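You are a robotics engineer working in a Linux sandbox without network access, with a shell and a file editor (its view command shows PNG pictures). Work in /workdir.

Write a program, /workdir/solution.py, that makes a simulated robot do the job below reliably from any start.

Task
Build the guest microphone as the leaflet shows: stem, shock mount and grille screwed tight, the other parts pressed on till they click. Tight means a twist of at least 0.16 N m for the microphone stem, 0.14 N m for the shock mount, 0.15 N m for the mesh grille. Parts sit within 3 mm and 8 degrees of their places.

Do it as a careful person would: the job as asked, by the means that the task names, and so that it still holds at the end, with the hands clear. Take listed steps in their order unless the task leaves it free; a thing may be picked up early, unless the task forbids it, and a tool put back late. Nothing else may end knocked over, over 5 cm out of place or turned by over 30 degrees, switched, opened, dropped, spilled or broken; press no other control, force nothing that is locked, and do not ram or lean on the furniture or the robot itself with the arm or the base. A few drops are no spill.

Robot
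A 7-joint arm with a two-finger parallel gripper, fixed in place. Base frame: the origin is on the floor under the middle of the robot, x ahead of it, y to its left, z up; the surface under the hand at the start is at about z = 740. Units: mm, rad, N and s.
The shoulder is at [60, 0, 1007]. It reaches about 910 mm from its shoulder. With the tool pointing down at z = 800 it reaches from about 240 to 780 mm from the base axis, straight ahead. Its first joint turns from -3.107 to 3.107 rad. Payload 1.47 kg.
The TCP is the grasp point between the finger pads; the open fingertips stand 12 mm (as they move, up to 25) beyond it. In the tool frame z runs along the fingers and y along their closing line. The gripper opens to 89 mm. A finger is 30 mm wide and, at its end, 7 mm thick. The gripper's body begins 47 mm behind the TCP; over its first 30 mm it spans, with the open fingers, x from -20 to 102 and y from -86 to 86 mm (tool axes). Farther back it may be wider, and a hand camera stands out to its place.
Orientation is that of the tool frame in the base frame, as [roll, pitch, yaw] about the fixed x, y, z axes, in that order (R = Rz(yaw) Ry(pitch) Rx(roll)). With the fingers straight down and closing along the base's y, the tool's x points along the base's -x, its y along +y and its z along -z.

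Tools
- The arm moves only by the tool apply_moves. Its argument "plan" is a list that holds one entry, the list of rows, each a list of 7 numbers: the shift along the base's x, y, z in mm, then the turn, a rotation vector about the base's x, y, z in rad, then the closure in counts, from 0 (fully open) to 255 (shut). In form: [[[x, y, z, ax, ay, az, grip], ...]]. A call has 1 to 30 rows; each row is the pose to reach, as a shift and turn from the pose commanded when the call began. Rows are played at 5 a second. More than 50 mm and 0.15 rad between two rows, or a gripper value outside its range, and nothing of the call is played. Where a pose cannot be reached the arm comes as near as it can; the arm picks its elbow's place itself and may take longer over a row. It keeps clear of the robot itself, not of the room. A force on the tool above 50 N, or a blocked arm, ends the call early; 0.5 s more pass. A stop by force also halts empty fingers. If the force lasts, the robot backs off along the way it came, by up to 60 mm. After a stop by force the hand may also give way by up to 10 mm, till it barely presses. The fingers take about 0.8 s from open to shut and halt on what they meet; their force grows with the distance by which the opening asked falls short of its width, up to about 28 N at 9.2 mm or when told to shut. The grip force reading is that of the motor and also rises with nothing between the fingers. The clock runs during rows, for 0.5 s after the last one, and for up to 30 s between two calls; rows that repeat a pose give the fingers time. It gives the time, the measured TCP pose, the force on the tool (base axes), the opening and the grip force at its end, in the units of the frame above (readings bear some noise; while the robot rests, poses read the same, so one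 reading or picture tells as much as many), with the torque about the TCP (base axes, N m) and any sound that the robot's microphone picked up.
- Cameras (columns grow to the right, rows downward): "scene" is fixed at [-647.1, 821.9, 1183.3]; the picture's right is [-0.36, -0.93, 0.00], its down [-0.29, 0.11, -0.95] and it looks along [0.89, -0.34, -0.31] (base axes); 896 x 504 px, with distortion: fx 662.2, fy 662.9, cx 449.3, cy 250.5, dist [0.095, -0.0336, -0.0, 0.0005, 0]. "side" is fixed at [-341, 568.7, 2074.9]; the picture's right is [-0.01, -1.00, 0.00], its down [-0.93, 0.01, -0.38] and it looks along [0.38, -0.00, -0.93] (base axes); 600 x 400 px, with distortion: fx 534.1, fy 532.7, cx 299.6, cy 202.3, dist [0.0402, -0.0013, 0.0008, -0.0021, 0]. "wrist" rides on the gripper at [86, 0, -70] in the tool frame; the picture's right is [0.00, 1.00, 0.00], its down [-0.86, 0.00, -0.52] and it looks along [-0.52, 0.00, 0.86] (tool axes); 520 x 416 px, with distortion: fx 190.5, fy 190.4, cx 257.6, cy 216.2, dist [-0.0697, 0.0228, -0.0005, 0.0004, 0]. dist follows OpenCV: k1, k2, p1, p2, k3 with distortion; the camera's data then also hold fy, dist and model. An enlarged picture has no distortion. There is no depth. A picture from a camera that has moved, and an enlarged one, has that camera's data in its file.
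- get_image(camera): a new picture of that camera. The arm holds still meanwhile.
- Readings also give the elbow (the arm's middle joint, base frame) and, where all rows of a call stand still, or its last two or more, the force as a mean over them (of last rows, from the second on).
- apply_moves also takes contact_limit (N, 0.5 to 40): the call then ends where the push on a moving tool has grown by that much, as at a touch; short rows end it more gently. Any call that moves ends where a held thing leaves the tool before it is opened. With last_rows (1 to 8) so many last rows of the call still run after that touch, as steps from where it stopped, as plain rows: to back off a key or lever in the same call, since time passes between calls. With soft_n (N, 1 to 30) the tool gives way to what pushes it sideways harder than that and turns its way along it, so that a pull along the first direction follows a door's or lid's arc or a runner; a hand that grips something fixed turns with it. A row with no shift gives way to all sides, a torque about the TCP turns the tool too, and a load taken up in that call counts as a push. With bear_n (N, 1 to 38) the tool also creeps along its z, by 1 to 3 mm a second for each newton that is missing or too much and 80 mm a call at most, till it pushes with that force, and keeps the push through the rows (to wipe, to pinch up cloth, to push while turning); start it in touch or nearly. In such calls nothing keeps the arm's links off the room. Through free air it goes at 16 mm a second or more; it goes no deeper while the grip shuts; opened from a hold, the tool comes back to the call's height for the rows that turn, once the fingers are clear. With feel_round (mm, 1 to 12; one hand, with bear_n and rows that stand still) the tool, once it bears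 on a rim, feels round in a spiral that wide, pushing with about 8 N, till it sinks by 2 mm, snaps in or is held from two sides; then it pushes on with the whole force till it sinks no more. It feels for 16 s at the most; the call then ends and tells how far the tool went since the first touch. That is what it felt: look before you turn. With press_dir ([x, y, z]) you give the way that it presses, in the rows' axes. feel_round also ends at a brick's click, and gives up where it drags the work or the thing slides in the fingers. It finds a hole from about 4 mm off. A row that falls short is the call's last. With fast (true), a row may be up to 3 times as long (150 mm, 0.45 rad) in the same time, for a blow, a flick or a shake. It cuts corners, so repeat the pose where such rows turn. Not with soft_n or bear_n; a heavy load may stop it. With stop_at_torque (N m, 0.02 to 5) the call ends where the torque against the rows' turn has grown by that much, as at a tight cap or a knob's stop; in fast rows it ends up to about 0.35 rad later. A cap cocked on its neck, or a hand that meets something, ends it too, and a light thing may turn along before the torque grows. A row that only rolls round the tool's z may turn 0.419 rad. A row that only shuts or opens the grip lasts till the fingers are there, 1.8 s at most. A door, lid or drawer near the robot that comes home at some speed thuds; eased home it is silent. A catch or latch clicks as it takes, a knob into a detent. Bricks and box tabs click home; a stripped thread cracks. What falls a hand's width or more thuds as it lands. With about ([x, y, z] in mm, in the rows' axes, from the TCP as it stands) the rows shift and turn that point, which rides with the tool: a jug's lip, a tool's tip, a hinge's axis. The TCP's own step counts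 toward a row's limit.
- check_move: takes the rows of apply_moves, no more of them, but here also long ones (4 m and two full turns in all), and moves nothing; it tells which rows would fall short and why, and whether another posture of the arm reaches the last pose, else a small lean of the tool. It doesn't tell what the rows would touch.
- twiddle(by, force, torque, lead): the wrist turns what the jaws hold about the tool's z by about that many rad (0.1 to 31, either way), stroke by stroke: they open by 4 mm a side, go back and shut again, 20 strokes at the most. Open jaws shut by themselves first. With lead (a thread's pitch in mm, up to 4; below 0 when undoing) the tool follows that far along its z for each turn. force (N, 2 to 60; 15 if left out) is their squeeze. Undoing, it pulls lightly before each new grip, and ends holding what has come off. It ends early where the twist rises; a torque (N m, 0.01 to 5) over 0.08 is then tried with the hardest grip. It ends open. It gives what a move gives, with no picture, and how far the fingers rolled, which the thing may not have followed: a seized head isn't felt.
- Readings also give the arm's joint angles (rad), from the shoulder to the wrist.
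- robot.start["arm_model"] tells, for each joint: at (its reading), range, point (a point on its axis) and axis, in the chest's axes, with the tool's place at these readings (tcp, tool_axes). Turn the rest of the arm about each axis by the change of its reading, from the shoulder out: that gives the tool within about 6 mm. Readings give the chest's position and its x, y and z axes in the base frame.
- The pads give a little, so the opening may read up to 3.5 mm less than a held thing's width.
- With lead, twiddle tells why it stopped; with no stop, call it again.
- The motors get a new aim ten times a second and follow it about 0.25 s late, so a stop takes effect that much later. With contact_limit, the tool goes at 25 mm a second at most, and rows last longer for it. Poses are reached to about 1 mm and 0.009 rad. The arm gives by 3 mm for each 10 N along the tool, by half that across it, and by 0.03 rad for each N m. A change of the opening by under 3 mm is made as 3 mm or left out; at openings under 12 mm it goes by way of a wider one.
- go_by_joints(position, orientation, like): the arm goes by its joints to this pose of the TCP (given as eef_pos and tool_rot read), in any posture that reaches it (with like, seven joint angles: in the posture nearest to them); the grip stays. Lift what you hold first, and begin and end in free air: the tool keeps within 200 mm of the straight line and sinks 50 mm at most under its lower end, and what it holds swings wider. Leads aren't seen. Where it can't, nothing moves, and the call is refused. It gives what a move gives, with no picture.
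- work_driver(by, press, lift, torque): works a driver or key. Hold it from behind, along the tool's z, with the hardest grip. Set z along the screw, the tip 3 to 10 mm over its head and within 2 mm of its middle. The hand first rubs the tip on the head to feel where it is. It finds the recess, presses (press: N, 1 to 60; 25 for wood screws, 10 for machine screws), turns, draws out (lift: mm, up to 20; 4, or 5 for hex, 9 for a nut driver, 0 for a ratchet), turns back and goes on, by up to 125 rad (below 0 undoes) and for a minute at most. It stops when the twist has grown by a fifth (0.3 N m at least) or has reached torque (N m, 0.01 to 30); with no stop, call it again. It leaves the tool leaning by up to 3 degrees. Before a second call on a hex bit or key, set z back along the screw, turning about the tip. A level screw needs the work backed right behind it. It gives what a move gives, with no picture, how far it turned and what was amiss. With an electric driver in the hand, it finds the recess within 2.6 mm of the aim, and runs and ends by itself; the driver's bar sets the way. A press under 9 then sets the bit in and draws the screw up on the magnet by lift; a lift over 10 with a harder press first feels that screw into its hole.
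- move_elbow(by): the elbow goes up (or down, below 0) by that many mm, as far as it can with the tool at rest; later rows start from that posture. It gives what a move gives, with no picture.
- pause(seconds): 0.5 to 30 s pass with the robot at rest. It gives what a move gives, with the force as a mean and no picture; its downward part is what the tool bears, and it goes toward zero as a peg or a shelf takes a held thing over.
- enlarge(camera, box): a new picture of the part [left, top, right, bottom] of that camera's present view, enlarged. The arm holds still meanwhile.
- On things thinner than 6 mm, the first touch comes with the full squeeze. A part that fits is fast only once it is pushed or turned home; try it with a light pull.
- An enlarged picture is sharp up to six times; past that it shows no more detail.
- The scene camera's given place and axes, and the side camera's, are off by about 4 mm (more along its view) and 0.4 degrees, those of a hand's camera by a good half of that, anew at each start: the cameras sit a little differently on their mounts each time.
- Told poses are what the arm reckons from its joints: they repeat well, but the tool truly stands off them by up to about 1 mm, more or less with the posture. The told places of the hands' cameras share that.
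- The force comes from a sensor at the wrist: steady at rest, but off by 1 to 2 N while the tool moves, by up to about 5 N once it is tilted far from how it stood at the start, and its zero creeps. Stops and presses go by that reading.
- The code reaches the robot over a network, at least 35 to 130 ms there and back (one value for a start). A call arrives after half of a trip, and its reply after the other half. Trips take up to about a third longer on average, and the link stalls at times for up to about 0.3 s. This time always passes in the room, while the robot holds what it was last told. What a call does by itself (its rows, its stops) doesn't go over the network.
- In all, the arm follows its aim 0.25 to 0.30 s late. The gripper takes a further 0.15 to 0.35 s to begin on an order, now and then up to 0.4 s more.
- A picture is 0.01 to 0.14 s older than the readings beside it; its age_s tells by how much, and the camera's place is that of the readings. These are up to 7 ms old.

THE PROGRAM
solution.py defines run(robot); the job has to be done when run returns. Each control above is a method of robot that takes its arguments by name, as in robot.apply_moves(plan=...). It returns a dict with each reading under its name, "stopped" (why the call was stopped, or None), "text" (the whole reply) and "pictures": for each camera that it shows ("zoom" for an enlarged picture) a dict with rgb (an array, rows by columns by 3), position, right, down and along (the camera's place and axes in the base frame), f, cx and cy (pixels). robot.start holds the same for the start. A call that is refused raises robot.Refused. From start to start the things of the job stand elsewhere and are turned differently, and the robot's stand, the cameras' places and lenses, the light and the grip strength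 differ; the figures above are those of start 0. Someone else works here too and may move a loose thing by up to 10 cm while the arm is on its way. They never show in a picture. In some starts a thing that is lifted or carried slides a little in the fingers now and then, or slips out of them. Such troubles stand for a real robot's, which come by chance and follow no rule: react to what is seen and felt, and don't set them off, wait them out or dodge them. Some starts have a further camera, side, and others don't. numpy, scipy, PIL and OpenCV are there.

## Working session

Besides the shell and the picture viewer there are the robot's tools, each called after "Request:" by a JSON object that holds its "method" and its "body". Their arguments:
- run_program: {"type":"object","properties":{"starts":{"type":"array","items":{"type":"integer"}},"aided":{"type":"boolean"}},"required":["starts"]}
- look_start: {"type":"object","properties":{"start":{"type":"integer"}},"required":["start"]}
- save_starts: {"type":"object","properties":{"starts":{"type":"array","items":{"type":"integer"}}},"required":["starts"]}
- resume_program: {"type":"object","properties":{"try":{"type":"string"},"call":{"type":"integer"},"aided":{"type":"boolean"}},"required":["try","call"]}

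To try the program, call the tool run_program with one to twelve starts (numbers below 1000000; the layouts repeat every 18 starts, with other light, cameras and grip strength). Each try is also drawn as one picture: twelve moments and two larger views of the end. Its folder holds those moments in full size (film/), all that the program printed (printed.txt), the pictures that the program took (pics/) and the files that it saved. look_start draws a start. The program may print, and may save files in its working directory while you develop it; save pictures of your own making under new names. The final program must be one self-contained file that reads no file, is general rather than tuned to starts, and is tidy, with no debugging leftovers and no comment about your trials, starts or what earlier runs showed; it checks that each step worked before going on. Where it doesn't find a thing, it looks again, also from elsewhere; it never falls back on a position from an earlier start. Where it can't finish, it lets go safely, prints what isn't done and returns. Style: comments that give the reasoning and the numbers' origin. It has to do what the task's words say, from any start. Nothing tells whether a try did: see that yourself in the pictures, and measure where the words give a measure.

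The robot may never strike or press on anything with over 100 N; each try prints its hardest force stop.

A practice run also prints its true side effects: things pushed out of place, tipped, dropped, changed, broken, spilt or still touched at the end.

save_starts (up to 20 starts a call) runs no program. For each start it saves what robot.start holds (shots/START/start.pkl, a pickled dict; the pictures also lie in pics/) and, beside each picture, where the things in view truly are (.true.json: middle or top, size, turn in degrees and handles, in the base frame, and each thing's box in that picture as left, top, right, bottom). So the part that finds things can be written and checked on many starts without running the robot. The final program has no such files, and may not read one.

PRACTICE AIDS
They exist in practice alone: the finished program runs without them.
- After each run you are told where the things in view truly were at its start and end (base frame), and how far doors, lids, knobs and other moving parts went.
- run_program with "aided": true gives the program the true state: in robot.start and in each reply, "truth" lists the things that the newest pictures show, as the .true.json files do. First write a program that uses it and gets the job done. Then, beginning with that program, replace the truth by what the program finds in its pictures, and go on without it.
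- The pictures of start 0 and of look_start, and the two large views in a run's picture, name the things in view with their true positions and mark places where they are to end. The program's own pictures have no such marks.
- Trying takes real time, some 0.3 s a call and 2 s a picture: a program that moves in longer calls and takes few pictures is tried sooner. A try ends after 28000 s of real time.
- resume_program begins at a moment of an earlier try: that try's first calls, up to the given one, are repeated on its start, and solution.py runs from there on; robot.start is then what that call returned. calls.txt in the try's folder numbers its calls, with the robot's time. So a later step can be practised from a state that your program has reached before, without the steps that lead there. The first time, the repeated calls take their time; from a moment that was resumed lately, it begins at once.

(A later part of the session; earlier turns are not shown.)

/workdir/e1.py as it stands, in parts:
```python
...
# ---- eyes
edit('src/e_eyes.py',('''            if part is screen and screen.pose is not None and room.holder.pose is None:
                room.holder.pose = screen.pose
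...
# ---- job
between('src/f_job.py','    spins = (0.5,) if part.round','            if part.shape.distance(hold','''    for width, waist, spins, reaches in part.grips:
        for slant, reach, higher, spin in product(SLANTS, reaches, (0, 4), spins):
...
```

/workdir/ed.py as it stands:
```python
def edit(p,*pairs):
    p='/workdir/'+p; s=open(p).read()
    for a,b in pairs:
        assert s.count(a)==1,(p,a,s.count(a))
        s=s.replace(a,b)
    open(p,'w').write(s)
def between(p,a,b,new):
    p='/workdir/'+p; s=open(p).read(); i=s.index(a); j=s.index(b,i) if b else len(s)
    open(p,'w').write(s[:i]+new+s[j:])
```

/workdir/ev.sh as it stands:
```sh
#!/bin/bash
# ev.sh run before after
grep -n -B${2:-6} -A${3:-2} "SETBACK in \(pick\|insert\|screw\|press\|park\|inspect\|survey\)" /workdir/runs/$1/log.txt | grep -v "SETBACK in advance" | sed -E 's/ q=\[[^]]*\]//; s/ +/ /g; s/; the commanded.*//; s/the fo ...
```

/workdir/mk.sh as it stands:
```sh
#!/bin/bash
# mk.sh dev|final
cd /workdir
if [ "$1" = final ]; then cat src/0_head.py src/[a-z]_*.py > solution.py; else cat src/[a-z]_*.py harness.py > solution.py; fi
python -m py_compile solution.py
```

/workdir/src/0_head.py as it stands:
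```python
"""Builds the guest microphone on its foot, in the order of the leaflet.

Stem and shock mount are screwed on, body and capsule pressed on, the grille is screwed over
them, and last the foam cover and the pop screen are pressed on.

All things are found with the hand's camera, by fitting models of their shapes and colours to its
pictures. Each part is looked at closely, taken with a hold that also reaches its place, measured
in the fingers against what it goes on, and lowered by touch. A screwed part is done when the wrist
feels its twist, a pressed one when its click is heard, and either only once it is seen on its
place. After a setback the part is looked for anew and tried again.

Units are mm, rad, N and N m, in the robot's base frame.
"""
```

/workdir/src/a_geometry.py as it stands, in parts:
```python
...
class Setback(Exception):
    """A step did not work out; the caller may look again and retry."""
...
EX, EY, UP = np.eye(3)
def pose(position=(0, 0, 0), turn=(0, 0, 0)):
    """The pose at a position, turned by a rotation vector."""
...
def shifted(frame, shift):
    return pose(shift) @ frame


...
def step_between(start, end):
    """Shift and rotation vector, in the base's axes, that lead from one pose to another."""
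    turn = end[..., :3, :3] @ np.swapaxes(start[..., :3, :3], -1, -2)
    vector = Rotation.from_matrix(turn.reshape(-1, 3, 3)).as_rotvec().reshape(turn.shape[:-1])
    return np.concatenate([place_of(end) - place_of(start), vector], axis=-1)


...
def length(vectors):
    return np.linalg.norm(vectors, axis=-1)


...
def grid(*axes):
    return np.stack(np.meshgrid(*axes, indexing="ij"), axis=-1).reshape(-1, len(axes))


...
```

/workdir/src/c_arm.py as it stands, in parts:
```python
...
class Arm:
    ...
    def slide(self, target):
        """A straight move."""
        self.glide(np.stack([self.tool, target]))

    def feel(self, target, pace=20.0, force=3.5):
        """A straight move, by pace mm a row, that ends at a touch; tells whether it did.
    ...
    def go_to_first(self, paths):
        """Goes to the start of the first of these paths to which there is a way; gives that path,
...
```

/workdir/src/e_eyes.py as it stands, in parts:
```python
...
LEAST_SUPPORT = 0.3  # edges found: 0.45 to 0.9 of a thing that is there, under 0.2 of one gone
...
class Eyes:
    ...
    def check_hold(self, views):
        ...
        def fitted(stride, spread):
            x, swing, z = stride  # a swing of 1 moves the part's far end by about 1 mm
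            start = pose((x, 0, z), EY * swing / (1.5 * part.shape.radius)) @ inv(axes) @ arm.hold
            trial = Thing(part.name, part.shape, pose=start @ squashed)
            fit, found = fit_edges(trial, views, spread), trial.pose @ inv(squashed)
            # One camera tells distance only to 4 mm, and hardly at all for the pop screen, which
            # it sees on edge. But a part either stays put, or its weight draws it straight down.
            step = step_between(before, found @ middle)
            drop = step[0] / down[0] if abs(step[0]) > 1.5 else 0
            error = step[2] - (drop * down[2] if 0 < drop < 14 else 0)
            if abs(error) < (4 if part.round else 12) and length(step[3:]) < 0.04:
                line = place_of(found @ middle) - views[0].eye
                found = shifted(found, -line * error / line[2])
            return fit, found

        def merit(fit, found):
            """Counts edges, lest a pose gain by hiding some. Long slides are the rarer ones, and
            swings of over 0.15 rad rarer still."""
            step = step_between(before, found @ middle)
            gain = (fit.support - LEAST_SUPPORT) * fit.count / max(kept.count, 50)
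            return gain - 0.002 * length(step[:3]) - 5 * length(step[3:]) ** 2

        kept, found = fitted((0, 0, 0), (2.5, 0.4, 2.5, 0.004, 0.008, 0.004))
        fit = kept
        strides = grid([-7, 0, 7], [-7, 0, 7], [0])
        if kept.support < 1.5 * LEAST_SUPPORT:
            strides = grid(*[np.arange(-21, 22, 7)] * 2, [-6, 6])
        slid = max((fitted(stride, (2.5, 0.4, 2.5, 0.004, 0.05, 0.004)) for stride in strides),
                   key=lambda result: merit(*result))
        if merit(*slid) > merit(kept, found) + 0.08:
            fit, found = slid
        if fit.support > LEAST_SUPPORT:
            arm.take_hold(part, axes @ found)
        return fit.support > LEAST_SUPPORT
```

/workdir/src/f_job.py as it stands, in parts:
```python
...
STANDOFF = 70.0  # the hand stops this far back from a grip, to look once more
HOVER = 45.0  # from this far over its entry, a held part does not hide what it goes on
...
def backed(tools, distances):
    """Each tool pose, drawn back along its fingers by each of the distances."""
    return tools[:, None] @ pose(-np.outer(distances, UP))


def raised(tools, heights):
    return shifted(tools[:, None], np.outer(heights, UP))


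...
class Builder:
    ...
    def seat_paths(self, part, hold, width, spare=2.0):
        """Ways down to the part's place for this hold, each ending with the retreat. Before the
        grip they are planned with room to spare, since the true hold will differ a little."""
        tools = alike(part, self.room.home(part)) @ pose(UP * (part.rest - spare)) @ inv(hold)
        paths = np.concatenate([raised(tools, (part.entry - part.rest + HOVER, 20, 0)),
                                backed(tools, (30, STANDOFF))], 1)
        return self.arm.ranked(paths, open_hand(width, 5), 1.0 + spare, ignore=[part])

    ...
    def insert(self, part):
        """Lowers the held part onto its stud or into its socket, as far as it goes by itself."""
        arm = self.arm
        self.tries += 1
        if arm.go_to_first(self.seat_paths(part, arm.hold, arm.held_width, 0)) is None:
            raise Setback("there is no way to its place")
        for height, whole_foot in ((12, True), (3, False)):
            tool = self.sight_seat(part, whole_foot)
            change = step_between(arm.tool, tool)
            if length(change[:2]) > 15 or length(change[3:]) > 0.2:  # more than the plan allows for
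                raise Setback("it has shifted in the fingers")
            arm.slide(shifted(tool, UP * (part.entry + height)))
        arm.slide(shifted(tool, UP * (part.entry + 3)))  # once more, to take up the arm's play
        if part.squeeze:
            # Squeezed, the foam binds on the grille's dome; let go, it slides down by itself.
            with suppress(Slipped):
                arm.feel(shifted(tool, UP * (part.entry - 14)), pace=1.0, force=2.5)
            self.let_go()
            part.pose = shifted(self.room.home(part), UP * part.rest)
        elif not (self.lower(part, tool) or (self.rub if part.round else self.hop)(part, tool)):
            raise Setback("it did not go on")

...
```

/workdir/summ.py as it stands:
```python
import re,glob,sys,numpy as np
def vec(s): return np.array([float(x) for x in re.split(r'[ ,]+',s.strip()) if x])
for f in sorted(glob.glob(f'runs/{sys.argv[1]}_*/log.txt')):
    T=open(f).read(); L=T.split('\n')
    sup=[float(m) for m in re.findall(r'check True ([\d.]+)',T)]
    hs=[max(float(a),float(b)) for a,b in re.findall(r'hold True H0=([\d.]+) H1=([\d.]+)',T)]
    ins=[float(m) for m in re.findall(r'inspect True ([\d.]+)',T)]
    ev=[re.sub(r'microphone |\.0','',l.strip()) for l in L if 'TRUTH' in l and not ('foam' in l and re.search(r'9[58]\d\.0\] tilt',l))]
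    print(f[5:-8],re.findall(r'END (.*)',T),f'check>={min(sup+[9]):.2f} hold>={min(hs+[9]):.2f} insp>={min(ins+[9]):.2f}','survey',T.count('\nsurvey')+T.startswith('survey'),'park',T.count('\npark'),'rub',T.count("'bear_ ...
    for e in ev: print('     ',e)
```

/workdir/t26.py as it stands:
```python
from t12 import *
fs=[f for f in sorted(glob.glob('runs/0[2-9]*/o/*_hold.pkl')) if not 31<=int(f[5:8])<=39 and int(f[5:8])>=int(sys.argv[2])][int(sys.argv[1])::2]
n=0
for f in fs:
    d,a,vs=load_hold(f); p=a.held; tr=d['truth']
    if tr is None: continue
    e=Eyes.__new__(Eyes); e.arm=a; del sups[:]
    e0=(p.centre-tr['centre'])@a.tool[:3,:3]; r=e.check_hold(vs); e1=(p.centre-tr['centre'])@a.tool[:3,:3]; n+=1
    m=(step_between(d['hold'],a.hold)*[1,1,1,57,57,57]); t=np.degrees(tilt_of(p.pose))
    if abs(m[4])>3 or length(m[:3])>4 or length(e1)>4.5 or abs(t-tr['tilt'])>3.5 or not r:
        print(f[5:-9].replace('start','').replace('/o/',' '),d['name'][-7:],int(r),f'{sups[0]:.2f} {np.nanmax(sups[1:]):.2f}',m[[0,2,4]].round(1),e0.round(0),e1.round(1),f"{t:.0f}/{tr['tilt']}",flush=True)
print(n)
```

```bash
cd /workdir; cp -r src src_bak8; python - <<'EOF'
from ed import *
edit('src/e_eyes.py',
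('''            x, swing, z = stride  # a swing of 1 moves the part's far end by about 1 mm
            start = pose((x, 0, z), EY * swing / (1.5 * part.shape.radius)) @ inv(axes) @ arm.hold
''','''            x, z, swing = stride
            start = pose((x, 0, z), EY * swing) @ inv(axes) @ arm.hold
'''),
('''            return gain - 0.002 * length(step[:3]) - 5 * length(step[3:]) ** 2
''','''            return gain - 0.002 * length(step[:3]) - 5 * min(length(step[3:]), 0.15) ** 2
'''),
('''swings of over 0.15 rad rarer still."""''','''swings rarer still."""'''),
('''        strides = grid([-7, 0, 7], [-7, 0, 7], [0])
        if kept.support < 1.5 * LEAST_SUPPORT:
            strides = grid(*[np.arange(-21, 22, 7)] * 2, [-6, 6])
''','''        strides = grid([-7, 0, 7], [-7, 0, 7], [0])
        if kept.support < 1.5 * LEAST_SUPPORT:  # try all that the pads could still hold
            swings = np.outer((4 / part.shape.radius, 0.35, 0.6), (-1, 1)).ravel()
            strides = grid(*[np.arange(-21, 22, 7)] * 2, swings)
'''))
EOF
(python t26.py 0 28 > o0.txt & python t26.py 1 28 > o1.txt; wait); sort o0.txt o1.txt | cut -c1-150
```

```text
028_37 0220 ne body 1 0.25 0.61 [5.9 7.1 0.8] [-4. -1. -7.] [ 1.7 -1.5 -0.1] 1/1
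028_37 0227 ne body 1 0.73 0.73 [-0.3 -0.3  0.2] [ 4. -1. 10.] [ 3.2 -0.7  9.4] 1/11
028_37 0231 ne body 1 0.71 0.70 [0.3 0.3 0.2] [ 3. -2.  9.] [ 3.  -1.5  9.5] 0/12
028_37 0242 ne body 1 0.67 0.74 [-0.6 -7.4 -2.5] [ 2. -0.  9.] [ 2.8 -0.3  3.4] 2/6
028_37 0467 m cover 1 0.49 0.50 [-1.1 -1.  -0. ] [-3.  0.  5.] [-3.8  0.4  4.3] 11/13
028_37 0489 m cover 1 0.60 0.62 [ 1.5  2.2 -0. ] [-5. -0.  1.] [-3.4 -0.6  2.9] 14/8
028_42 0206 ne stem 1 0.57 0.66 [-0.4  0.  -3.3] [ 1. -0. -4.] [ 1.3 -1.  -1.7] 3/4
028_42 0210 ne stem 1 0.57 0.67 [-2.4 -1.4 -3. ] [ 2. -1. -1.] [ 0.6 -0.5 -0.9] 3/3
028_44 0361 m cover 1 0.03 0.43 [12.6  8.3  4.8] [  1.  -1. -39.] [ 11.4  -0.9 -30.2] 4/0
028_44 0366 m cover 0 0.10 0.27 [0. 0. 0.] [ 224.  116. -281.] [ 223.6  116.4 -280.6] 0/0
028_44 0368 m cover 0 0.13 0.33 [0. 0. 0.] [ 224.  116. -281.] [ 223.6  116.4 -280.6] 0/0
028_45 0287 capsule 1 0.73 0.82 [0.4 0.5 0.1] [-0. -0.  0.] [0.4 0.2 0.6] 0/4
028_45 0291 capsule 1 0.75 0.82 [-0.1 -0.1  0.1] [0. 0. 0.] [0.4 0.7 0.4] 0/4
028_48 0377 m cover 1 0.35 0.63 [-1.8  8.7 -3.3] [ 2. -0. -6.] [ 1.5 -0.6  3. ] 3/0
029_50 0313  grille 1 0.44 0.73 [-0.1 12.  -0.2] [  1.   0. -12.] [0.9 0.7 0.3] 0/0
029_52 0133 k mount 1 0.44 0.82 [-0.2  8.2 -0.7] [-0.  0. -8.] [-0.4  0.1  0.1] 1/1
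030_51 0510  screen 1 0.60 0.64 [ 0.2 10.1  0. ] [-1. -0. -9.] [-0.5  0.2  0.7] 0/1
030_51 0514  screen 1 0.65 0.69 [-0.1 -0.1  0. ] [ 3.  0. -7.] [ 2.9  0.4 -7.1] 0/1
030_51 0547  screen 1 0.55 0.57 [-1.7 -0.8  0. ] [ 5. -0. -7.] [ 2.9  0.1 -7.9] 0/0
030_51 0551  screen 1 0.62 0.66 [-0.   0.2 -0.2] [ 2.  0. -8.] [ 2.5  0.8 -7.4] 0/0
030_51 0584  screen 1 0.39 0.92 [-3.7 -0.7 -1.2] [ 6.  0. -7.] [ 4.2 -0.1 -8. ] 1/1
030_53 0213 ne body 1 0.38 0.68 [3.9 4.4 0.4] [-3.  0. -6.] [ 0.4 -0.5 -1.5] 1/1
040_66 0242 ne body 1 0.49 0.64 [-2.4  5.7  0.4] [ 2. -0. -5.] [-0.9  0.1  0.7] 0/1
040_66 0246 ne body 1 0.59 0.66 [-0.2 -0.3 -0. ] [-1. -0. -2.] [-1.2 -0.  -2.1] 0/4
040_67 0297 ne body 1 0.34 0.58 [ 3.5  3.8 -0. ] [-1. -0. -7.] [ 2.4 -0.5 -3.4] 0/0
040_67 0462 m cover 1 0.58 0.58 [ 0.   5.3 -0. ] [-1.  1. -3.] [-0.7  1.2  2.4] 0/0
040_67 0591  screen 1 0.29 0.87 [-18.4  24.   -5.5] [  7.  -1. -14.] [-0.8 -1.6  6.4] 5/6
040_68 0103 ne stem 1 0.49 0.65 [ 1.6 -2.2 -3.9] [ 0.  1. -0.] [ 1.6  0.  -0.1] 94/94
040_70 0209 ne body 1 0.59 0.86 [ 0.8  6.4 -3.9] [-1. -1. -3.] [-0.1 -1.7  0.4] 4/4
040_70 0396  screen 1 0.69 0.74 [ 0.7  4.5 -0. ] [-2.  1. -6.] [-1.4  1.  -1.3] 0/0
040_71 0412 m cover 1 0.65 0.64 [-2.3 -2.  -0. ] [9. 0. 0.] [ 6.6  0.  -1.6] 19/14
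040_71 0415 m cover 1 0.49 0.58 [-3.5  2.4 -0. ] [ 8. -1. -1.] [ 4.1 -0.4  1.5] 0/8
040_71 0419 m cover 1 0.47 0.53 [0.3 0.3 0. ] [ 3. -0.  1.] [ 3.6 -0.   1.1] 0/8
041_73 0368 m cover 1 0.63 0.63 [0.1 4.9 0. ] [-1.  0. -2.] [-0.6  0.1  2.4] 0/0
041_74 0234 ne body 1 0.39 0.60 [-0.5  7.6  0.4] [-0. -0. -6.] [-0.7  0.7  1.2] 0/1
041_75 0299  grille 1 0.65 0.72 [ 0.1  0.2 -0.4] [-4.  0.  0.] [-4.2  0.4  0.5] 0/14
041_75 0303  grille 1 0.70 0.73 [-0.2 -0.2 -0.2] [-4.  0.  1.] [-4.5  0.3  0.8] 0/14
041_75 0316  grille 1 0.51 0.58 [ 0.3  0.4 -0.2] [-4. -0.  1.] [-3.6 -0.5  1.5] 1/10
041_75 0368  grille 1 0.69 0.74 [ 0.   0.1 -0.3] [-6. -0.  2.] [-6.   0.2  1.7] 0/15
041_75 0372  grille 1 0.71 0.74 [-0.2 -0.1 -0.2] [-5.  1.  2.] [-5.5  0.9  1.7] 0/15
041_76 0454 m cover 1 0.68 0.70 [0.3 5.6 0. ] [-1.  0. -4.] [-0.7  0.3  1.2] 7/9
041_78 0065 ne stem 1 0.55 0.67 [ 3.  -2.4  1.4] [-1. -0.  1.] [ 1.5  1.1 -2.3] 1/1
041_79 0415 m cover 0 0.06 0.30 [0. 0. 0.] [ 163.  -72. -266.] [ 163.  -72. -266.] 0/0
041_79 0419 m cover 0 0.11 0.22 [0. 0. 0.] [ 163.  -72. -306.] [ 162.9  -72.2 -306. ] 0/0
055_81 0461  screen 1 0.60 0.67 [ 1.6  4.9 -0.1] [-3. -0. -8.] [-0.7 -0.4 -3. ] 1/1
055_86 0055 ne stem 1 0.45 0.54 [ 1.4  1.1 -0.2] [ 3.  0. -4.] [ 4.9  0.1 -2.6] 0/4
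055_86 0431  screen 1 0.64 0.65 [-0.2  4.  -0.1] [-1. -1. -6.] [-0.6 -0.8 -2.3] 0/0
056_87 0241 ne body 1 0.63 0.63 [-3.9  1.2  0.4] [ 4. -0. -2.] [-0.3 -0.4 -1.3] 0/0
056_87 0385 m cover 1 0.63 0.65 [-0.1  6.  -0.1] [ 1. -0. -6.] [1.4 0.1 0.2] 0/0
056_87 0392 m cover 1 0.65 0.64 [ 0.5  0.4 -0. ] [3. 1. 0.] [3.1 0.8 0.5] 0/4
056_89 0141 k mount 1 0.58 0.80 [0.6 1.  3.3] [ 1.  1. -3.] [ 0.   0.1 -1.5] 4/3
056_89 0262 ne body 1 0.21 0.80 [37.5 46.1 34.9] [-20.   0. -25.] [-2.2 -0.2  0.1] 35/37
056_89 0266 ne body 1 0.16 0.58 [20.2 39.  18.2] [-20.   0. -36.] [-8.5 -0.  -8.7] 19/34
056_89 0272 ne body 1 0.29 0.49 [-23.6  13.8  11.7] [-33.  -0. -54.] [-61.9  -0.7 -48. ] 12/31
056_89 0296 ne body 0 0.01 0.28 [0. 0. 0.] [-36.  -1. -67.] [-35.6  -0.8 -66.6] 0/19
056_89 0586  screen 1 0.44 0.96 [-10.4  10.4  -3.3] [ 5. -0. -9.] [ 0.3 -0.7 -0.6] 3/4
056_92 0444  screen 1 0.77 0.81 [ 2.4  4.8 -0.2] [-3. -0. -6.] [-0.8 -0.1 -1.8] 0/0
348
348
```

```bash
cd /workdir; python - <<'EOF'
from ed import *
edit('src/f_job.py',
('''        paths = np.concatenate([raised(tools, (part.entry - part.rest + HOVER, 20, 0)),
                                backed(tools, (30, STANDOFF))], 1)
''','''        # The way begins 12 mm aside, lest the rings of what is built be taken for the part's own.
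        paths = np.concatenate([raised(tools @ pose(EY * 12), [part.entry - part.rest + HOVER]),
                                raised(tools, (20, 0)), backed(tools, (30, STANDOFF))], 1)
'''),
('''        if arm.go_to_first(self.seat_paths(part, arm.hold, arm.held_width, 0)) is None:
            raise Setback("there is no way to its place")
''','''        path = arm.go_to_first(self.seat_paths(part, arm.hold, arm.held_width, 0))
        if path is None:
            raise Setback("there is no way to its place")
'''),
('''            change = step_between(arm.tool, tool)
''','''            change = step_between(path[2], tool)
'''),
('''            arm.slide(shifted(tool, UP * (part.entry + height)))
        arm.slide(shifted(tool, UP * (part.entry + 3)))  # once more, to take up the arm's play
''','''            if arm.feel(shifted(tool, UP * (part.entry + height)), force=6):
                raise Setback("it touched something on the way down")
        arm.slide(shifted(tool, UP * (part.entry + 3)))  # once more, to take up the arm's play
'''))
EOF
./mk.sh dev
```

```text
(no output)
```

Request:
{"method": "run_program", "body": {"starts": [93,89,94,95,96,97,227], "aided": true}}

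```text
start 93: the program ran to its end; ended at 776 s after 493 calls; force stops 0; side effects: none; picture: runs/060_start93/film.png
truly, at the start (base frame, mm): microphone stem middle [396.0, 270.0, 759.0], turned 80.0 degrees; shock mount middle [576.0, 239.0, 762.0], turned 143.0 degrees; microphone body middle [305.0, -65.0, 767.0], turned 132.0 degrees; microphone capsule middle [406.0, 21.0, 757.0], turned -45.0 degrees; mesh grille middle [539.0, -133.0, 769.0], turned -156.0 degrees; foam cover middle [374.0, -149.0, 775.0], turned 165.0 degrees; pop screen middle [475.0, 370.0, 857.0], turned -90.0 degrees; microphone foot middle [465.0, 130.0, 763.0], turned -90.0 degrees; green work board middle [425.0, 130.0, 751.0], turned -90.0 degrees; guest microphone leaflet middle [748.0, 149.0, 873.0], turned -85.0 degrees
truly, at the end (base frame, mm): microphone stem middle [464.0, 103.0, 799.0], turned -52.0 degrees; shock mount middle [464.0, 103.0, 846.0], turned 141.0 degrees; microphone body middle [464.0, 103.0, 890.0], turned -126.0 degrees; microphone capsule middle [464.0, 103.0, 940.0], turned -39.0 degrees; mesh grille middle [464.0, 103.0, 945.0], turned -120.0 degrees; foam cover middle [464.0, 103.0, 954.0], turned -155.0 degrees; pop screen middle [466.0, 179.0, 876.0], turned -92.0 degrees; microphone foot middle [465.0, 131.0, 763.0], turned -92.0 degrees; green work board middle [425.0, 131.0, 751.0], turned -90.0 degrees; guest microphone leaflet middle [748.0, 149.0, 873.0], turned -85.0 degrees
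The microphone is built.

start 89: the program ran to its end; ended at 804 s after 506 calls; force stops 0; side effects: none; picture: runs/060_start89/film.png
truly, at the start (base frame, mm): microphone stem middle [70.0, 604.0, 759.0], turned -150.0 degrees; shock mount middle [221.0, 721.0, 766.0], turned -68.0 degrees; microphone body middle [176.0, 434.0, 767.0], turned 119.0 degrees; microphone capsule middle [404.0, 509.0, 757.0], turned 112.0 degrees; mesh grille middle [433.0, 392.0, 769.0], turned -39.0 degrees; foam cover middle [414.0, 203.0, 769.0], turned -58.0 degrees; pop screen middle [110.0, 704.0, 857.0], turned -45.0 degrees; microphone foot middle [272.0, 527.0, 763.0], turned -45.0 degrees; green work board middle [244.0, 499.0, 751.0], turned -45.0 degrees
truly, at the end (base frame, mm): microphone stem middle [291.0, 503.0, 799.0], turned -23.0 degrees; shock mount middle [291.0, 503.0, 846.0], turned -107.0 degrees; microphone body middle [291.0, 503.0, 890.0], turned -38.0 degrees; microphone capsule middle [291.0, 503.0, 940.0], turned 134.0 degrees; mesh grille middle [291.0, 503.0, 945.0], turned -17.0 degrees; foam cover middle [291.0, 503.0, 954.0], turned -40.0 degrees; pop screen middle [239.0, 558.0, 876.0], turned -47.0 degrees; microphone foot middle [272.0, 523.0, 763.0], turned -47.0 degrees; green work board middle [244.0, 499.0, 751.0], turned -45.0 degrees; guest microphone leaflet middle [534.0, 706.0, 873.0], turned -30.0 degrees
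microphone capsule: it is not to be seen on its place
foam cover: it is not to be seen on its place
foam cover: it did not click
The microphone is built.

start 94: the program ran to its end; ended at 839 s after 517 calls; force stops 0; side effects: none; picture: runs/060_start94/film.png
truly, at the start (base frame, mm): microphone stem middle [394.0, 494.0, 759.0], turned 27.0 degrees; shock mount middle [320.0, 505.0, 768.0], turned -105.0 degrees; microphone body middle [526.0, 117.0, 767.0], turned 13.0 degrees; microphone capsule middle [564.0, 336.0, 754.0], turned 123.0 degrees; mesh grille middle [331.0, 70.0, 769.0], turned 84.0 degrees; foam cover middle [291.0, -9.0, 773.0], turned -53.0 degrees; pop screen middle [475.0, 520.0, 857.0], turned -90.0 degrees; purple t-shirt middle [663.0, -162.0, 784.0], its own corners (two of the hem, then the upper outer ends) [[655.0, -68.0, 743.0], [681.0, -172.0, 742.0], [534.0, -81.0, 752.0], [722.0, -93.0, 741.0]], the middle of its top edge [631.0, -272.0, 745.0], 12% lying open
truly, at the end (base frame, mm): microphone stem middle [465.0, 252.0, 799.0], turned -33.0 degrees; shock mount middle [465.0, 252.0, 846.0], turned -133.0 degrees; microphone body middle [465.0, 252.0, 890.0], turned 113.0 degrees; microphone capsule middle [465.0, 252.0, 940.0], turned 176.0 degrees; mesh grille middle [465.0, 252.0, 945.0], turned 112.0 degrees; foam cover middle [465.0, 252.0, 954.0], turned 8.0 degrees; pop screen middle [465.0, 328.0, 876.0], turned -90.0 degrees; microphone foot middle [465.0, 280.0, 763.0], turned -91.0 degrees; green work board middle [425.0, 280.0, 751.0], turned -90.0 degrees; guest microphone leaflet middle [760.0, 305.0, 873.0], turned -77.0 degrees
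microphone capsule: the fingers closed to 0 mm instead of on it
The microphone is built.

start 95: the program ran to its end; ended at 764 s after 495 calls; force stops 0; side effects: none; picture: runs/060_start95/film.png
truly, at the start (base frame, mm): microphone stem middle [186.0, 542.0, 759.0], turned 117.0 degrees; shock mount middle [262.0, 687.0, 762.0], turned -179.0 degrees; microphone body middle [414.0, 340.0, 767.0], turned 112.0 degrees; microphone capsule middle [308.0, 359.0, 757.0], turned 145.0 degrees; mesh grille middle [528.0, 429.0, 763.0], turned -42.0 degrees; foam cover middle [346.0, 192.0, 773.0], turned 68.0 degrees; pop screen middle [145.0, 668.0, 857.0], turned -45.0 degrees; microphone foot middle [308.0, 491.0, 763.0], turned -45.0 degrees; green work board middle [279.0, 463.0, 751.0], turned -45.0 degrees
truly, at the end (base frame, mm): microphone stem middle [327.0, 470.0, 799.0], turned -126.0 degrees; shock mount middle [327.0, 470.0, 846.0], turned 177.0 degrees; microphone body middle [327.0, 470.0, 890.0], turned 43.0 degrees; microphone capsule middle [327.0, 470.0, 940.0], turned 138.0 degrees; mesh grille middle [327.0, 470.0, 945.0], turned -15.0 degrees; foam cover middle [327.0, 470.0, 954.0], turned 88.0 degrees; pop screen middle [275.0, 525.0, 876.0], turned -45.0 degrees; microphone foot middle [308.0, 490.0, 763.0], turned -46.0 degrees; green work board middle [279.0, 463.0, 751.0], turned -45.0 degrees; guest microphone leaflet middle [507.0, 683.0, 873.0], turned -49.0 degrees
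microphone body: it is no longer where it was
The microphone is built.

start 96: the program ran to its end; ended at 722 s after 458 calls; force stops 0; side effects: none; picture: runs/060_start96/film.png
truly, at the start (base frame, mm): microphone stem middle [29.0, 629.0, 759.0], turned 0.0 degrees; shock mount middle [-70.0, 603.0, 768.0], turned 49.0 degrees; microphone body middle [79.0, 493.0, 767.0], turned 46.0 degrees; microphone capsule middle [173.0, 413.0, 757.0], turned 169.0 degrees; mesh grille middle [432.0, 387.0, 769.0], turned -43.0 degrees; foam cover middle [329.0, 250.0, 775.0], turned 24.0 degrees; pop screen middle [39.0, 704.0, 857.0], turned -45.0 degrees; green work board middle [173.0, 499.0, 751.0], turned -45.0 degrees; microphone foot middle [202.0, 527.0, 763.0], turned -45.0 degrees
truly, at the end (base frame, mm): microphone stem middle [222.0, 505.0, 799.0], turned -3.0 degrees; shock mount middle [222.0, 505.0, 846.0], turned 16.0 degrees; microphone body middle [222.0, 505.0, 890.0], turned -16.0 degrees; microphone capsule middle [222.0, 505.0, 940.0], turned 160.0 degrees; mesh grille middle [222.0, 505.0, 945.0], turned -13.0 degrees; foam cover middle [222.0, 505.0, 954.0], turned 41.0 degrees; pop screen middle [170.0, 560.0, 876.0], turned -47.0 degrees; microphone foot middle [203.0, 525.0, 763.0], turned -46.0 degrees; green work board middle [174.0, 499.0, 751.0], turned -45.0 degrees; guest microphone leaflet middle [416.0, 730.0, 873.0], turned -55.0 degrees
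foam cover: it is not to be seen on its place
The microphone is built.

start 97: the program ran to its end; ended at 771 s after 470 calls; force stops 0; side effects: none; picture: runs/060_start97/film.png
truly, at the start (base frame, mm): microphone stem middle [54.0, 640.0, 759.0], turned -18.0 degrees; shock mount middle [138.0, 675.0, 768.0], turned -45.0 degrees; microphone body middle [126.0, 432.0, 767.0], turned -24.0 degrees; microphone capsule middle [322.0, 463.0, 757.0], turned 2.0 degrees; mesh grille middle [446.0, 374.0, 769.0], turned 105.0 degrees; foam cover middle [303.0, 350.0, 775.0], turned -60.0 degrees; pop screen middle [74.0, 739.0, 857.0], turned -45.0 degrees; microphone foot middle [237.0, 562.0, 763.0], turned -45.0 degrees; green work board middle [209.0, 534.0, 751.0], turned -45.0 degrees; guest microphone leaflet middle [416.0, 772.0, 873.0], turned -51.0 degrees; purple t-shirt middle [689.0, 390.0, 784.0], its own corners (two of the hem, then the upper outer ends) [[617.0, 450.0, 743.0], [709.0, 395.0, 742.0], [541.0, 355.0, 752.0], [682.0, 480.0, 741.0]], the middle of its top edge [744.0, 289.0, 745.0], 12% lying open
truly, at the end (base frame, mm): microphone stem middle [257.0, 543.0, 799.0], turned 175.0 degrees; shock mount middle [257.0, 543.0, 846.0], turned -40.0 degrees; microphone body middle [257.0, 543.0, 890.0], turned -70.0 degrees; microphone capsule middle [257.0, 543.0, 940.0], turned 27.0 degrees; mesh grille middle [257.0, 543.0, 945.0], turned 154.0 degrees; foam cover middle [257.0, 543.0, 954.0], turned -52.0 degrees; pop screen middle [203.0, 597.0, 876.0], turned -45.0 degrees; microphone foot middle [237.0, 563.0, 763.0], turned -45.0 degrees; green work board middle [209.0, 534.0, 751.0], turned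 -45.0 degrees; guest microphone leaflet middle [416.0, 772.0, 873.0], turned -51.0 degrees
The microphone is built.

start 227: the program ran to its end; ended at 629 s after 410 calls; force stops 0; side effects: none; picture: runs/060_start227/film.png
truly, at the start (base frame, mm): microphone stem middle [366.0, 98.0, 759.0], turned 115.0 degrees; shock mount middle [325.0, 308.0, 768.0], turned 18.0 degrees; microphone body middle [438.0, -56.0, 767.0], turned -46.0 degrees; microphone capsule middle [302.0, 102.0, 757.0], turned 140.0 degrees; mesh grille middle [528.0, -114.0, 769.0], turned -18.0 degrees; foam cover middle [400.0, -174.0, 775.0], turned 100.0 degrees; pop screen middle [475.0, 320.0, 857.0], turned -90.0 degrees; microphone foot middle [465.0, 80.0, 763.0], turned -90.0 degrees; green work board middle [425.0, 80.0, 751.0], turned -90.0 degrees; guest microphone leaflet middle [711.0, 100.0, 873.0], turned -79.0 degrees
truly, at the end (base frame, mm): microphone stem middle [465.0, 52.0, 799.0], turned -35.0 degrees; shock mount middle [465.0, 52.0, 846.0], turned -18.0 degrees; microphone body middle [465.0, 52.0, 890.0], turned 112.0 degrees; microphone capsule middle [465.0, 52.0, 940.0], turned 103.0 degrees; mesh grille middle [465.0, 52.0, 945.0], turned 14.0 degrees; foam cover middle [465.0, 52.0, 954.0], turned 140.0 degrees; pop screen middle [465.0, 128.0, 876.0], turned -91.0 degrees; microphone foot middle [465.0, 80.0, 763.0], turned -90.0 degrees; green work board middle [425.0, 80.0, 751.0], turned -90.0 degrees; guest microphone leaflet middle [711.0, 100.0, 873.0], turned -79.0 degrees
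The microphone is built.
```

```bash
cd /workdir; python summ.py 060 | cut -c1-230; python t18.py 55 | sed 's/np.float64//' | cut -c1-12,62-250; W=200 ./ev.sh 060_start89 8 1
```

```text
060_start227 ['calls=410 real=636 cpu=68'] check>=0.42 hold>=0.54 insp>=0.97 survey 1 park 0 rub 0 spiral 0 cramped 0 false 8 thud 0 slants ['65', '0', '65', '0', '0', '0', '0']
060_start89 ['calls=506 real=756 cpu=100'] check>=0.37 hold>=0.53 insp>=0.01 survey 2 park 0 rub 3 spiral 2 cramped 0 false 9 thud 0 slants ['65', '20', '65', '0', '0', '0', '20']
      TRUTH mesh grille [433, 392, 769] -> [352, 422, 769] tilt 0 at #230
060_start93 ['calls=493 real=782 cpu=142'] check>=0.35 hold>=0.53 insp>=0.85 survey 4 park 0 rub 2 spiral 1 cramped 0 false 11 thud 0 slants ['65', '0', '65', '0', '0', '0', '0']
060_start94 ['calls=517 real=786 cpu=98'] check>=0.40 hold>=0.53 insp>=0.93 survey 2 park 1 rub 3 spiral 3 cramped 0 false 10 thud 0 slants ['102', '65', '0', '65', '0', '0', '0', '10', '10']
      TRUTH capsule [565, 336, 754] -> [582, 279, 751] tilt 0 at #280
      TRUTH capsule [582, 279, 751] -> [594, 243, 751] tilt 0 at #281
060_start95 ['calls=495 real=730 cpu=97'] check>=0.39 hold>=0.61 insp>=1.00 survey 2 park 1 rub 1 spiral 0 cramped 0 false 10 thud 0 slants ['90', '78', '0', '78', '65', '0', '0', '0', '10']
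      TRUTH body [416, 341, 767] -> [369, 296, 767] tilt 90 at #225
060_start96 ['calls=458 real=710 cpu=75'] check>=0.37 hold>=0.59 insp>=1.05 survey 1 park 0 rub 1 spiral 0 cramped 0 false 9 thud 0 slants ['65', '0', '65', '0', '0', '0', '20']
060_start97 ['calls=470 real=752 cpu=109'] check>=0.41 hold>=0.48 insp>=1.00 survey 2 park 0 rub 3 spiral 2 cramped 0 false 10 thud 0 slants ['78', '0', '65', '0', '0', '0', '30']
      TRUTH foam cover [303, 350, 775] -> [320, 343, 775] tilt 0 at #246
      TRUTH foam cover [320, 343, 775] -> [333, 337, 775] tilt 1 at #247
      TRUTH foam cover [333, 337, 775] -> [354, 328, 775] tilt 0 at #248
055_start80 ed [0. 0.] used-true [0.1 0.7] ferr [0.5 0.1] tool [-0.1  0.4  0.8] tcp-axis [-0.2  1.2] z 1016.9 off [0. 1.] -> ((955.0), '0')
055_start81  [0. 0.] used-true [0.7 1.3] ferr [0.9 1.3] tool [0.9 1.3 0.2] tcp-axis [-0.2  2. ] z 1016.7 off [0. 0.] -> ((955.0), '0')
055_start82  [0. 0.] used-true [0.5 0.3] ferr [-0.   0.9] tool [0.8 0.3 0.2] tcp-axis [0.1 0.6] z 1018.1 off [0. 0.] -> ((955.0), '0')
055_start83 ed [0. 0.] used-true [-0.4 -0.4] ferr [ 0.4 -0.3] tool [0.1 0.5 0.8] tcp-axis [-0.4  0.2] z 1017.2 off [-1.  0.] -> ((955.0), '0')
055_start84  [0. 0.] used-true [-0.7 -0.3] ferr [-0.6  0.2] tool [-0.5 -0.5  0.1] tcp-axis [-0.2 -0.5] z 1018.3 off [0. 0.] -> ((955.0), '0')
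055_start85 ed [0. 0.] used-true [0.5 0.5] ferr [-0.5 -1. ] tool [-1.  -0.5  1.5] tcp-axis [-0.4  1.8] z 1017.4 off [0. 2.] -> ((955.0), '0')
055_start86  [0. 0.] used-true [-0.5  0.6] ferr [0.7 0.8] tool [ 1.1 -0.1  2.1] tcp-axis [-0.8 -0.4] z 1020.4 off [-1.  0.] -> ((955.0), '0')
056_start87  [0. 0.] used-true [0.4 1.2] ferr [0.9 3.1] tool [3.1 0.8 0.5] tcp-axis [-0.4 -1.5] z 1025.1 off [ 0. -1.] -> ((984.0), '10')
056_start88 ed [0. 0.] used-true [ 1.4 -0.5] ferr [1.8 0. ] tool [ 1.8 -0.   2.1] tcp-axis [0.7 0.9] z 1016.9 off [0. 0.] -> ((955.0), '0')
056_start89 0. 0.] used-true [-0.2 -0.4] ferr [ 0.8 -0.1] tool [ 0.5  0.6 -0.3] tcp-axis [0.3 0.3] z 1019.1 off [0. 0.] -> ((955.0), '0')
056_start91 0. 0.] used-true [-0.2  0.6] ferr [0.9 0.9] tool [1.  0.8 0.5] tcp-axis [-0.1  0.9] z 1018.8 off [-1.  0.] -> ((955.0), '0')
056_start92 ed [0. 0.] used-true [0.1 0.8] ferr [0.5 2. ] tool [2.  0.4 1.2] tcp-axis [ 0.8 -0.2] z 1017.1 off [ 1. -1.] -> ((955.0), '0')
060_start227 [0. 0.] used-true [-0.8  0.8] ferr [0.2 0.5] tool [ 0.5 -0.2  0.5] tcp-axis [-0.5  0. ] z 1017.9 off [-1.  0.] -> ((955.0), '0')
060_start89  [0. 0.] used-true [-0.2  0.5] ferr [ 0.5 -0.8] tool [-1. -0.  1.] tcp-axis [-0.3  2.4] z 1017.1 off [0. 2.] -> ((987.0), '15')
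060_start93  [0. 0.] used-true [0.3 1.2] ferr [1. 2.] tool [ 2.2 -0.4  0.5] tcp-axis [1.9 1.2] z 1017.9 off [ 0. -1.] -> ((986.0), '9')
060_start94 ed [0. 0.] used-true [-0.2 -0.8] ferr [-0.3  0.4] tool [ 0.6 -0.2  0.7] tcp-axis [-1.2  0.6] z 1016.5 off [-1.  0.] -> ((955.0), '0')
060_start95 ed [0. 0.] used-true [ 0.5 -1.4] ferr [-0.1 -1. ] tool [-0.9 -0.3  0.5] tcp-axis [0.7 0.6] z 1017.8 off [1. 0.] -> ((955.0), '0')
060_start96  [0. 0.] used-true [1.3 1.3] ferr [0.5 1.9] tool [1.6 1.1 0.6] tcp-axis [0.2 2.1] z 1018.1 off [1. 0.] -> ((983.0), '9')
060_start97 0. 0.] used-true [1.1 0.8] ferr [1.  1.5] tool [ 1.8 -0.   1.1] tcp-axis [1.3 0.7] z 1018.4 off [ 1. -1.] -> ((955.0), '0')
288-press capsule cpu=60
289- #264 t=430.0 n=7 [0 0 0 0 0 0 255.] {'bear_n': 6, 'soft_n': 1} -> [292.9, 505.8, 964.8] w=22.6 F=[-1.2, -0.5, 5.1] Mz=0.02 
290- #265 t=432.6 n=10 [0 0 4.5 0 0 0 255 ] {'cl': 3.0} -> [292.7, 505.5, 964.9] w=22.6 F=[-0.3, 0.2, 0.0] Mz=0.01 
291- #266 t=433.8 n=1 [0 0 0 0 0 0 160.45] -> [292.7, 505.4, 964.9] w=32.8 F=[0.1, 0.1, -0.7] Mz=0.02 
292- #267 t=435.2 n=4 [0.81 -0.3 69.99 0 0 0 160.45] -> [293.5, 504.5, 1034.3] w=32.8 F=[-0.3, 0.3, -0.7] Mz=0.01 
293- #268 t=436.6 n=1 [0 0 0 0 0 0 255.] -> [293.4, 504.5, 1034.4] w=0.0 F=[-0.4, 0.2, -0.6] Mz=0.01 
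294- #270 t=437.9 n=3 [-1.36 2.54 20.91 0 -0.01 0.02 255 ] -> [292.5, 507.4, 1056.4] w=0.0 F=[-0.1, -0.3, -0.4] Mz=0.02 
295- check True 0.61 pic 271 capsule c=[292 507.5 948.6] tilt=0.8 err=[0 1.5 6.6] true tilt=0
296:SETBACK in press: it is not to be seen on its place
--
453- TRUTH foam cover [291.0, 505.0, 996.0] -> [288.0, 509.0, 987.0] tilt 15 at #415
454- #415 t=673.9 n=1 [0 0 0 0 0 0 60.17] -> [291.4, 504.9, 1017.0] w=67.9 F=[-0.2, -0.1, -0.1] Mz=0.04 
455- #416 t=675.3 n=4 [0.09 0.06 70 0 0 0 60.17] -> [291.0, 504.0, 1087.4] w=67.9 F=[-0.1, 0.3, -0.7] Mz=0.03 
456- inserted over_seat=2.0
457-press foam cover cpu=89
458- #417 t=677.0 n=1 [0 0 0 0 0 0 255.] -> [291.0, 504.1, 1087.4] w=0.0 F=[0.0, 0.1, -0.5] Mz=0.02 
459- #419 t=678.6 n=4 [-0.24 -0.57 -8.64 0 0 0.23 255 ] -> [291.3, 504.2, 1078.5] w=0.0 F=[0.1, -0.6, -0.3] Mz=0.02 
460- check False 0.13 pic 420 foam cover c=[290.8 503.5 955.1] tilt=0.0 err=[2.8 -6.5 -30.9] true tilt=15
461:SETBACK in press: it is not to be seen on its place
--
479- #438 t=705.3 n=7 [0 0 0 0 0 0 255.] {'bear_n': 6, 'soft_n': 1} -> [292.1, 501.8, 1040.5] w=0.0 F=[0.4, 0.3, 6.3] Mz=0.01 
480- #439 t=707.3 n=7 [0 0 0 0 0 0 255.] {'bear_n': 11, 'soft_n': 1} -> [292.1, 501.6, 1039.8] w=0.0 F=[-0.1, -0.4, 10.8] Mz=-0.01 
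481- #440 t=709.3 n=7 [0 0 0 0 0 0 255.] {'bear_n': 16, 'soft_n': 1} -> [292.6, 501.9, 1039.0] w=0.0 F=[-0.2, -1.6, 14.8] Mz=-0.05 
482- #441 t=711.3 n=7 [0 0 0 0 0 0 255.] {'bear_n': 21, 'soft_n': 1} -> [293.5, 501.5, 1037.9] w=0.0 F=[-0.5, -3.0, 21.6] Mz=-0.05 
483- #442 t=713.3 n=7 [0 0 0 0 0 0 255.] {'bear_n': 26, 'soft_n': 1} -> [294.1, 499.6, 1036.9] w=0.0 F=[-0.1, -3.0, 25.9] Mz=-0.07 
484- #443 t=715.3 n=7 [0 0 0 0 0 0 255.] {'bear_n': 31, 'soft_n': 1} -> [295.1, 497.7, 1035.0] w=0.0 F=[0.4, -4.1, 30.4] Mz=-0.1 
485- #444 t=717.9 n=10 [0 0 23.25 0 0 0 255 ] {'cl': 15.5} -> [291.9, 495.2, 1034.1] w=0.0 F=[0.7, -0.8, 0.3] Mz=0.03 
486- #445 t=719.3 n=4 [0 0 70 0 0 0 255.] -> [292.0, 494.4, 1103.6] w=0.0 F=[-0.3, -0.5, -0.6] Mz=0.02 
487:SETBACK in press: it did not click
```

```bash
cd /workdir; ls; wc -l src/*.py; cat mk.sh
```

```text
__pycache__
cal.pkl
col.pkl
collect.py
d0.txt
d1.txt
data.py
dev.py
dims.py
dims2.py
e1.py
ed.py
ev.sh
exp.sh
harness.py
lay.py
lg.sh
lib0.py
meas.py
mk.sh
mont.py
o0.txt
o1.txt
pics
poses.pkl
runs
shots
showdata.py
solution.py
spinfix.py
src
src_bak2
src_bak3
src_bak4
src_bak5
src_bak6
src_bak7
src_bak8
src_pivot_draft
start0
summ.py
survey.py
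t1.py
t10.py
t11.py
t12.out
t12.py
t13.py
t14.py
t15.py
t16.py
t17.py
t18.py
t19.pkl
t19.py
t2.py
t2.txt
t20.pkl
t20.py
t21.py
t22.py
t23.py
t24.py
t25.py
t26.py
t27.py
t28.py
t29.py
t3.py
t30.pkl
t30.py
t31.py
t32.py
t4.py
t5.py
t6.py
t7.py
t8.py
t9.py
v
v1.jpg
x1.py
x2.py
x3.py
x4.py
   14 src/0_head.py
  109 src/a_geometry.py
  326 src/b_things.py
  331 src/c_arm.py
  309 src/d_vision.py
  333 src/e_eyes.py
  448 src/f_job.py
 1870 total
#!/bin/bash
# mk.sh dev|final
cd /workdir
if [ "$1" = final ]; then cat src/0_head.py src/[a-z]_*.py > solution.py; else cat src/[a-z]_*.py harness.py > solution.py; fi
python -m py_compile solution.py
```

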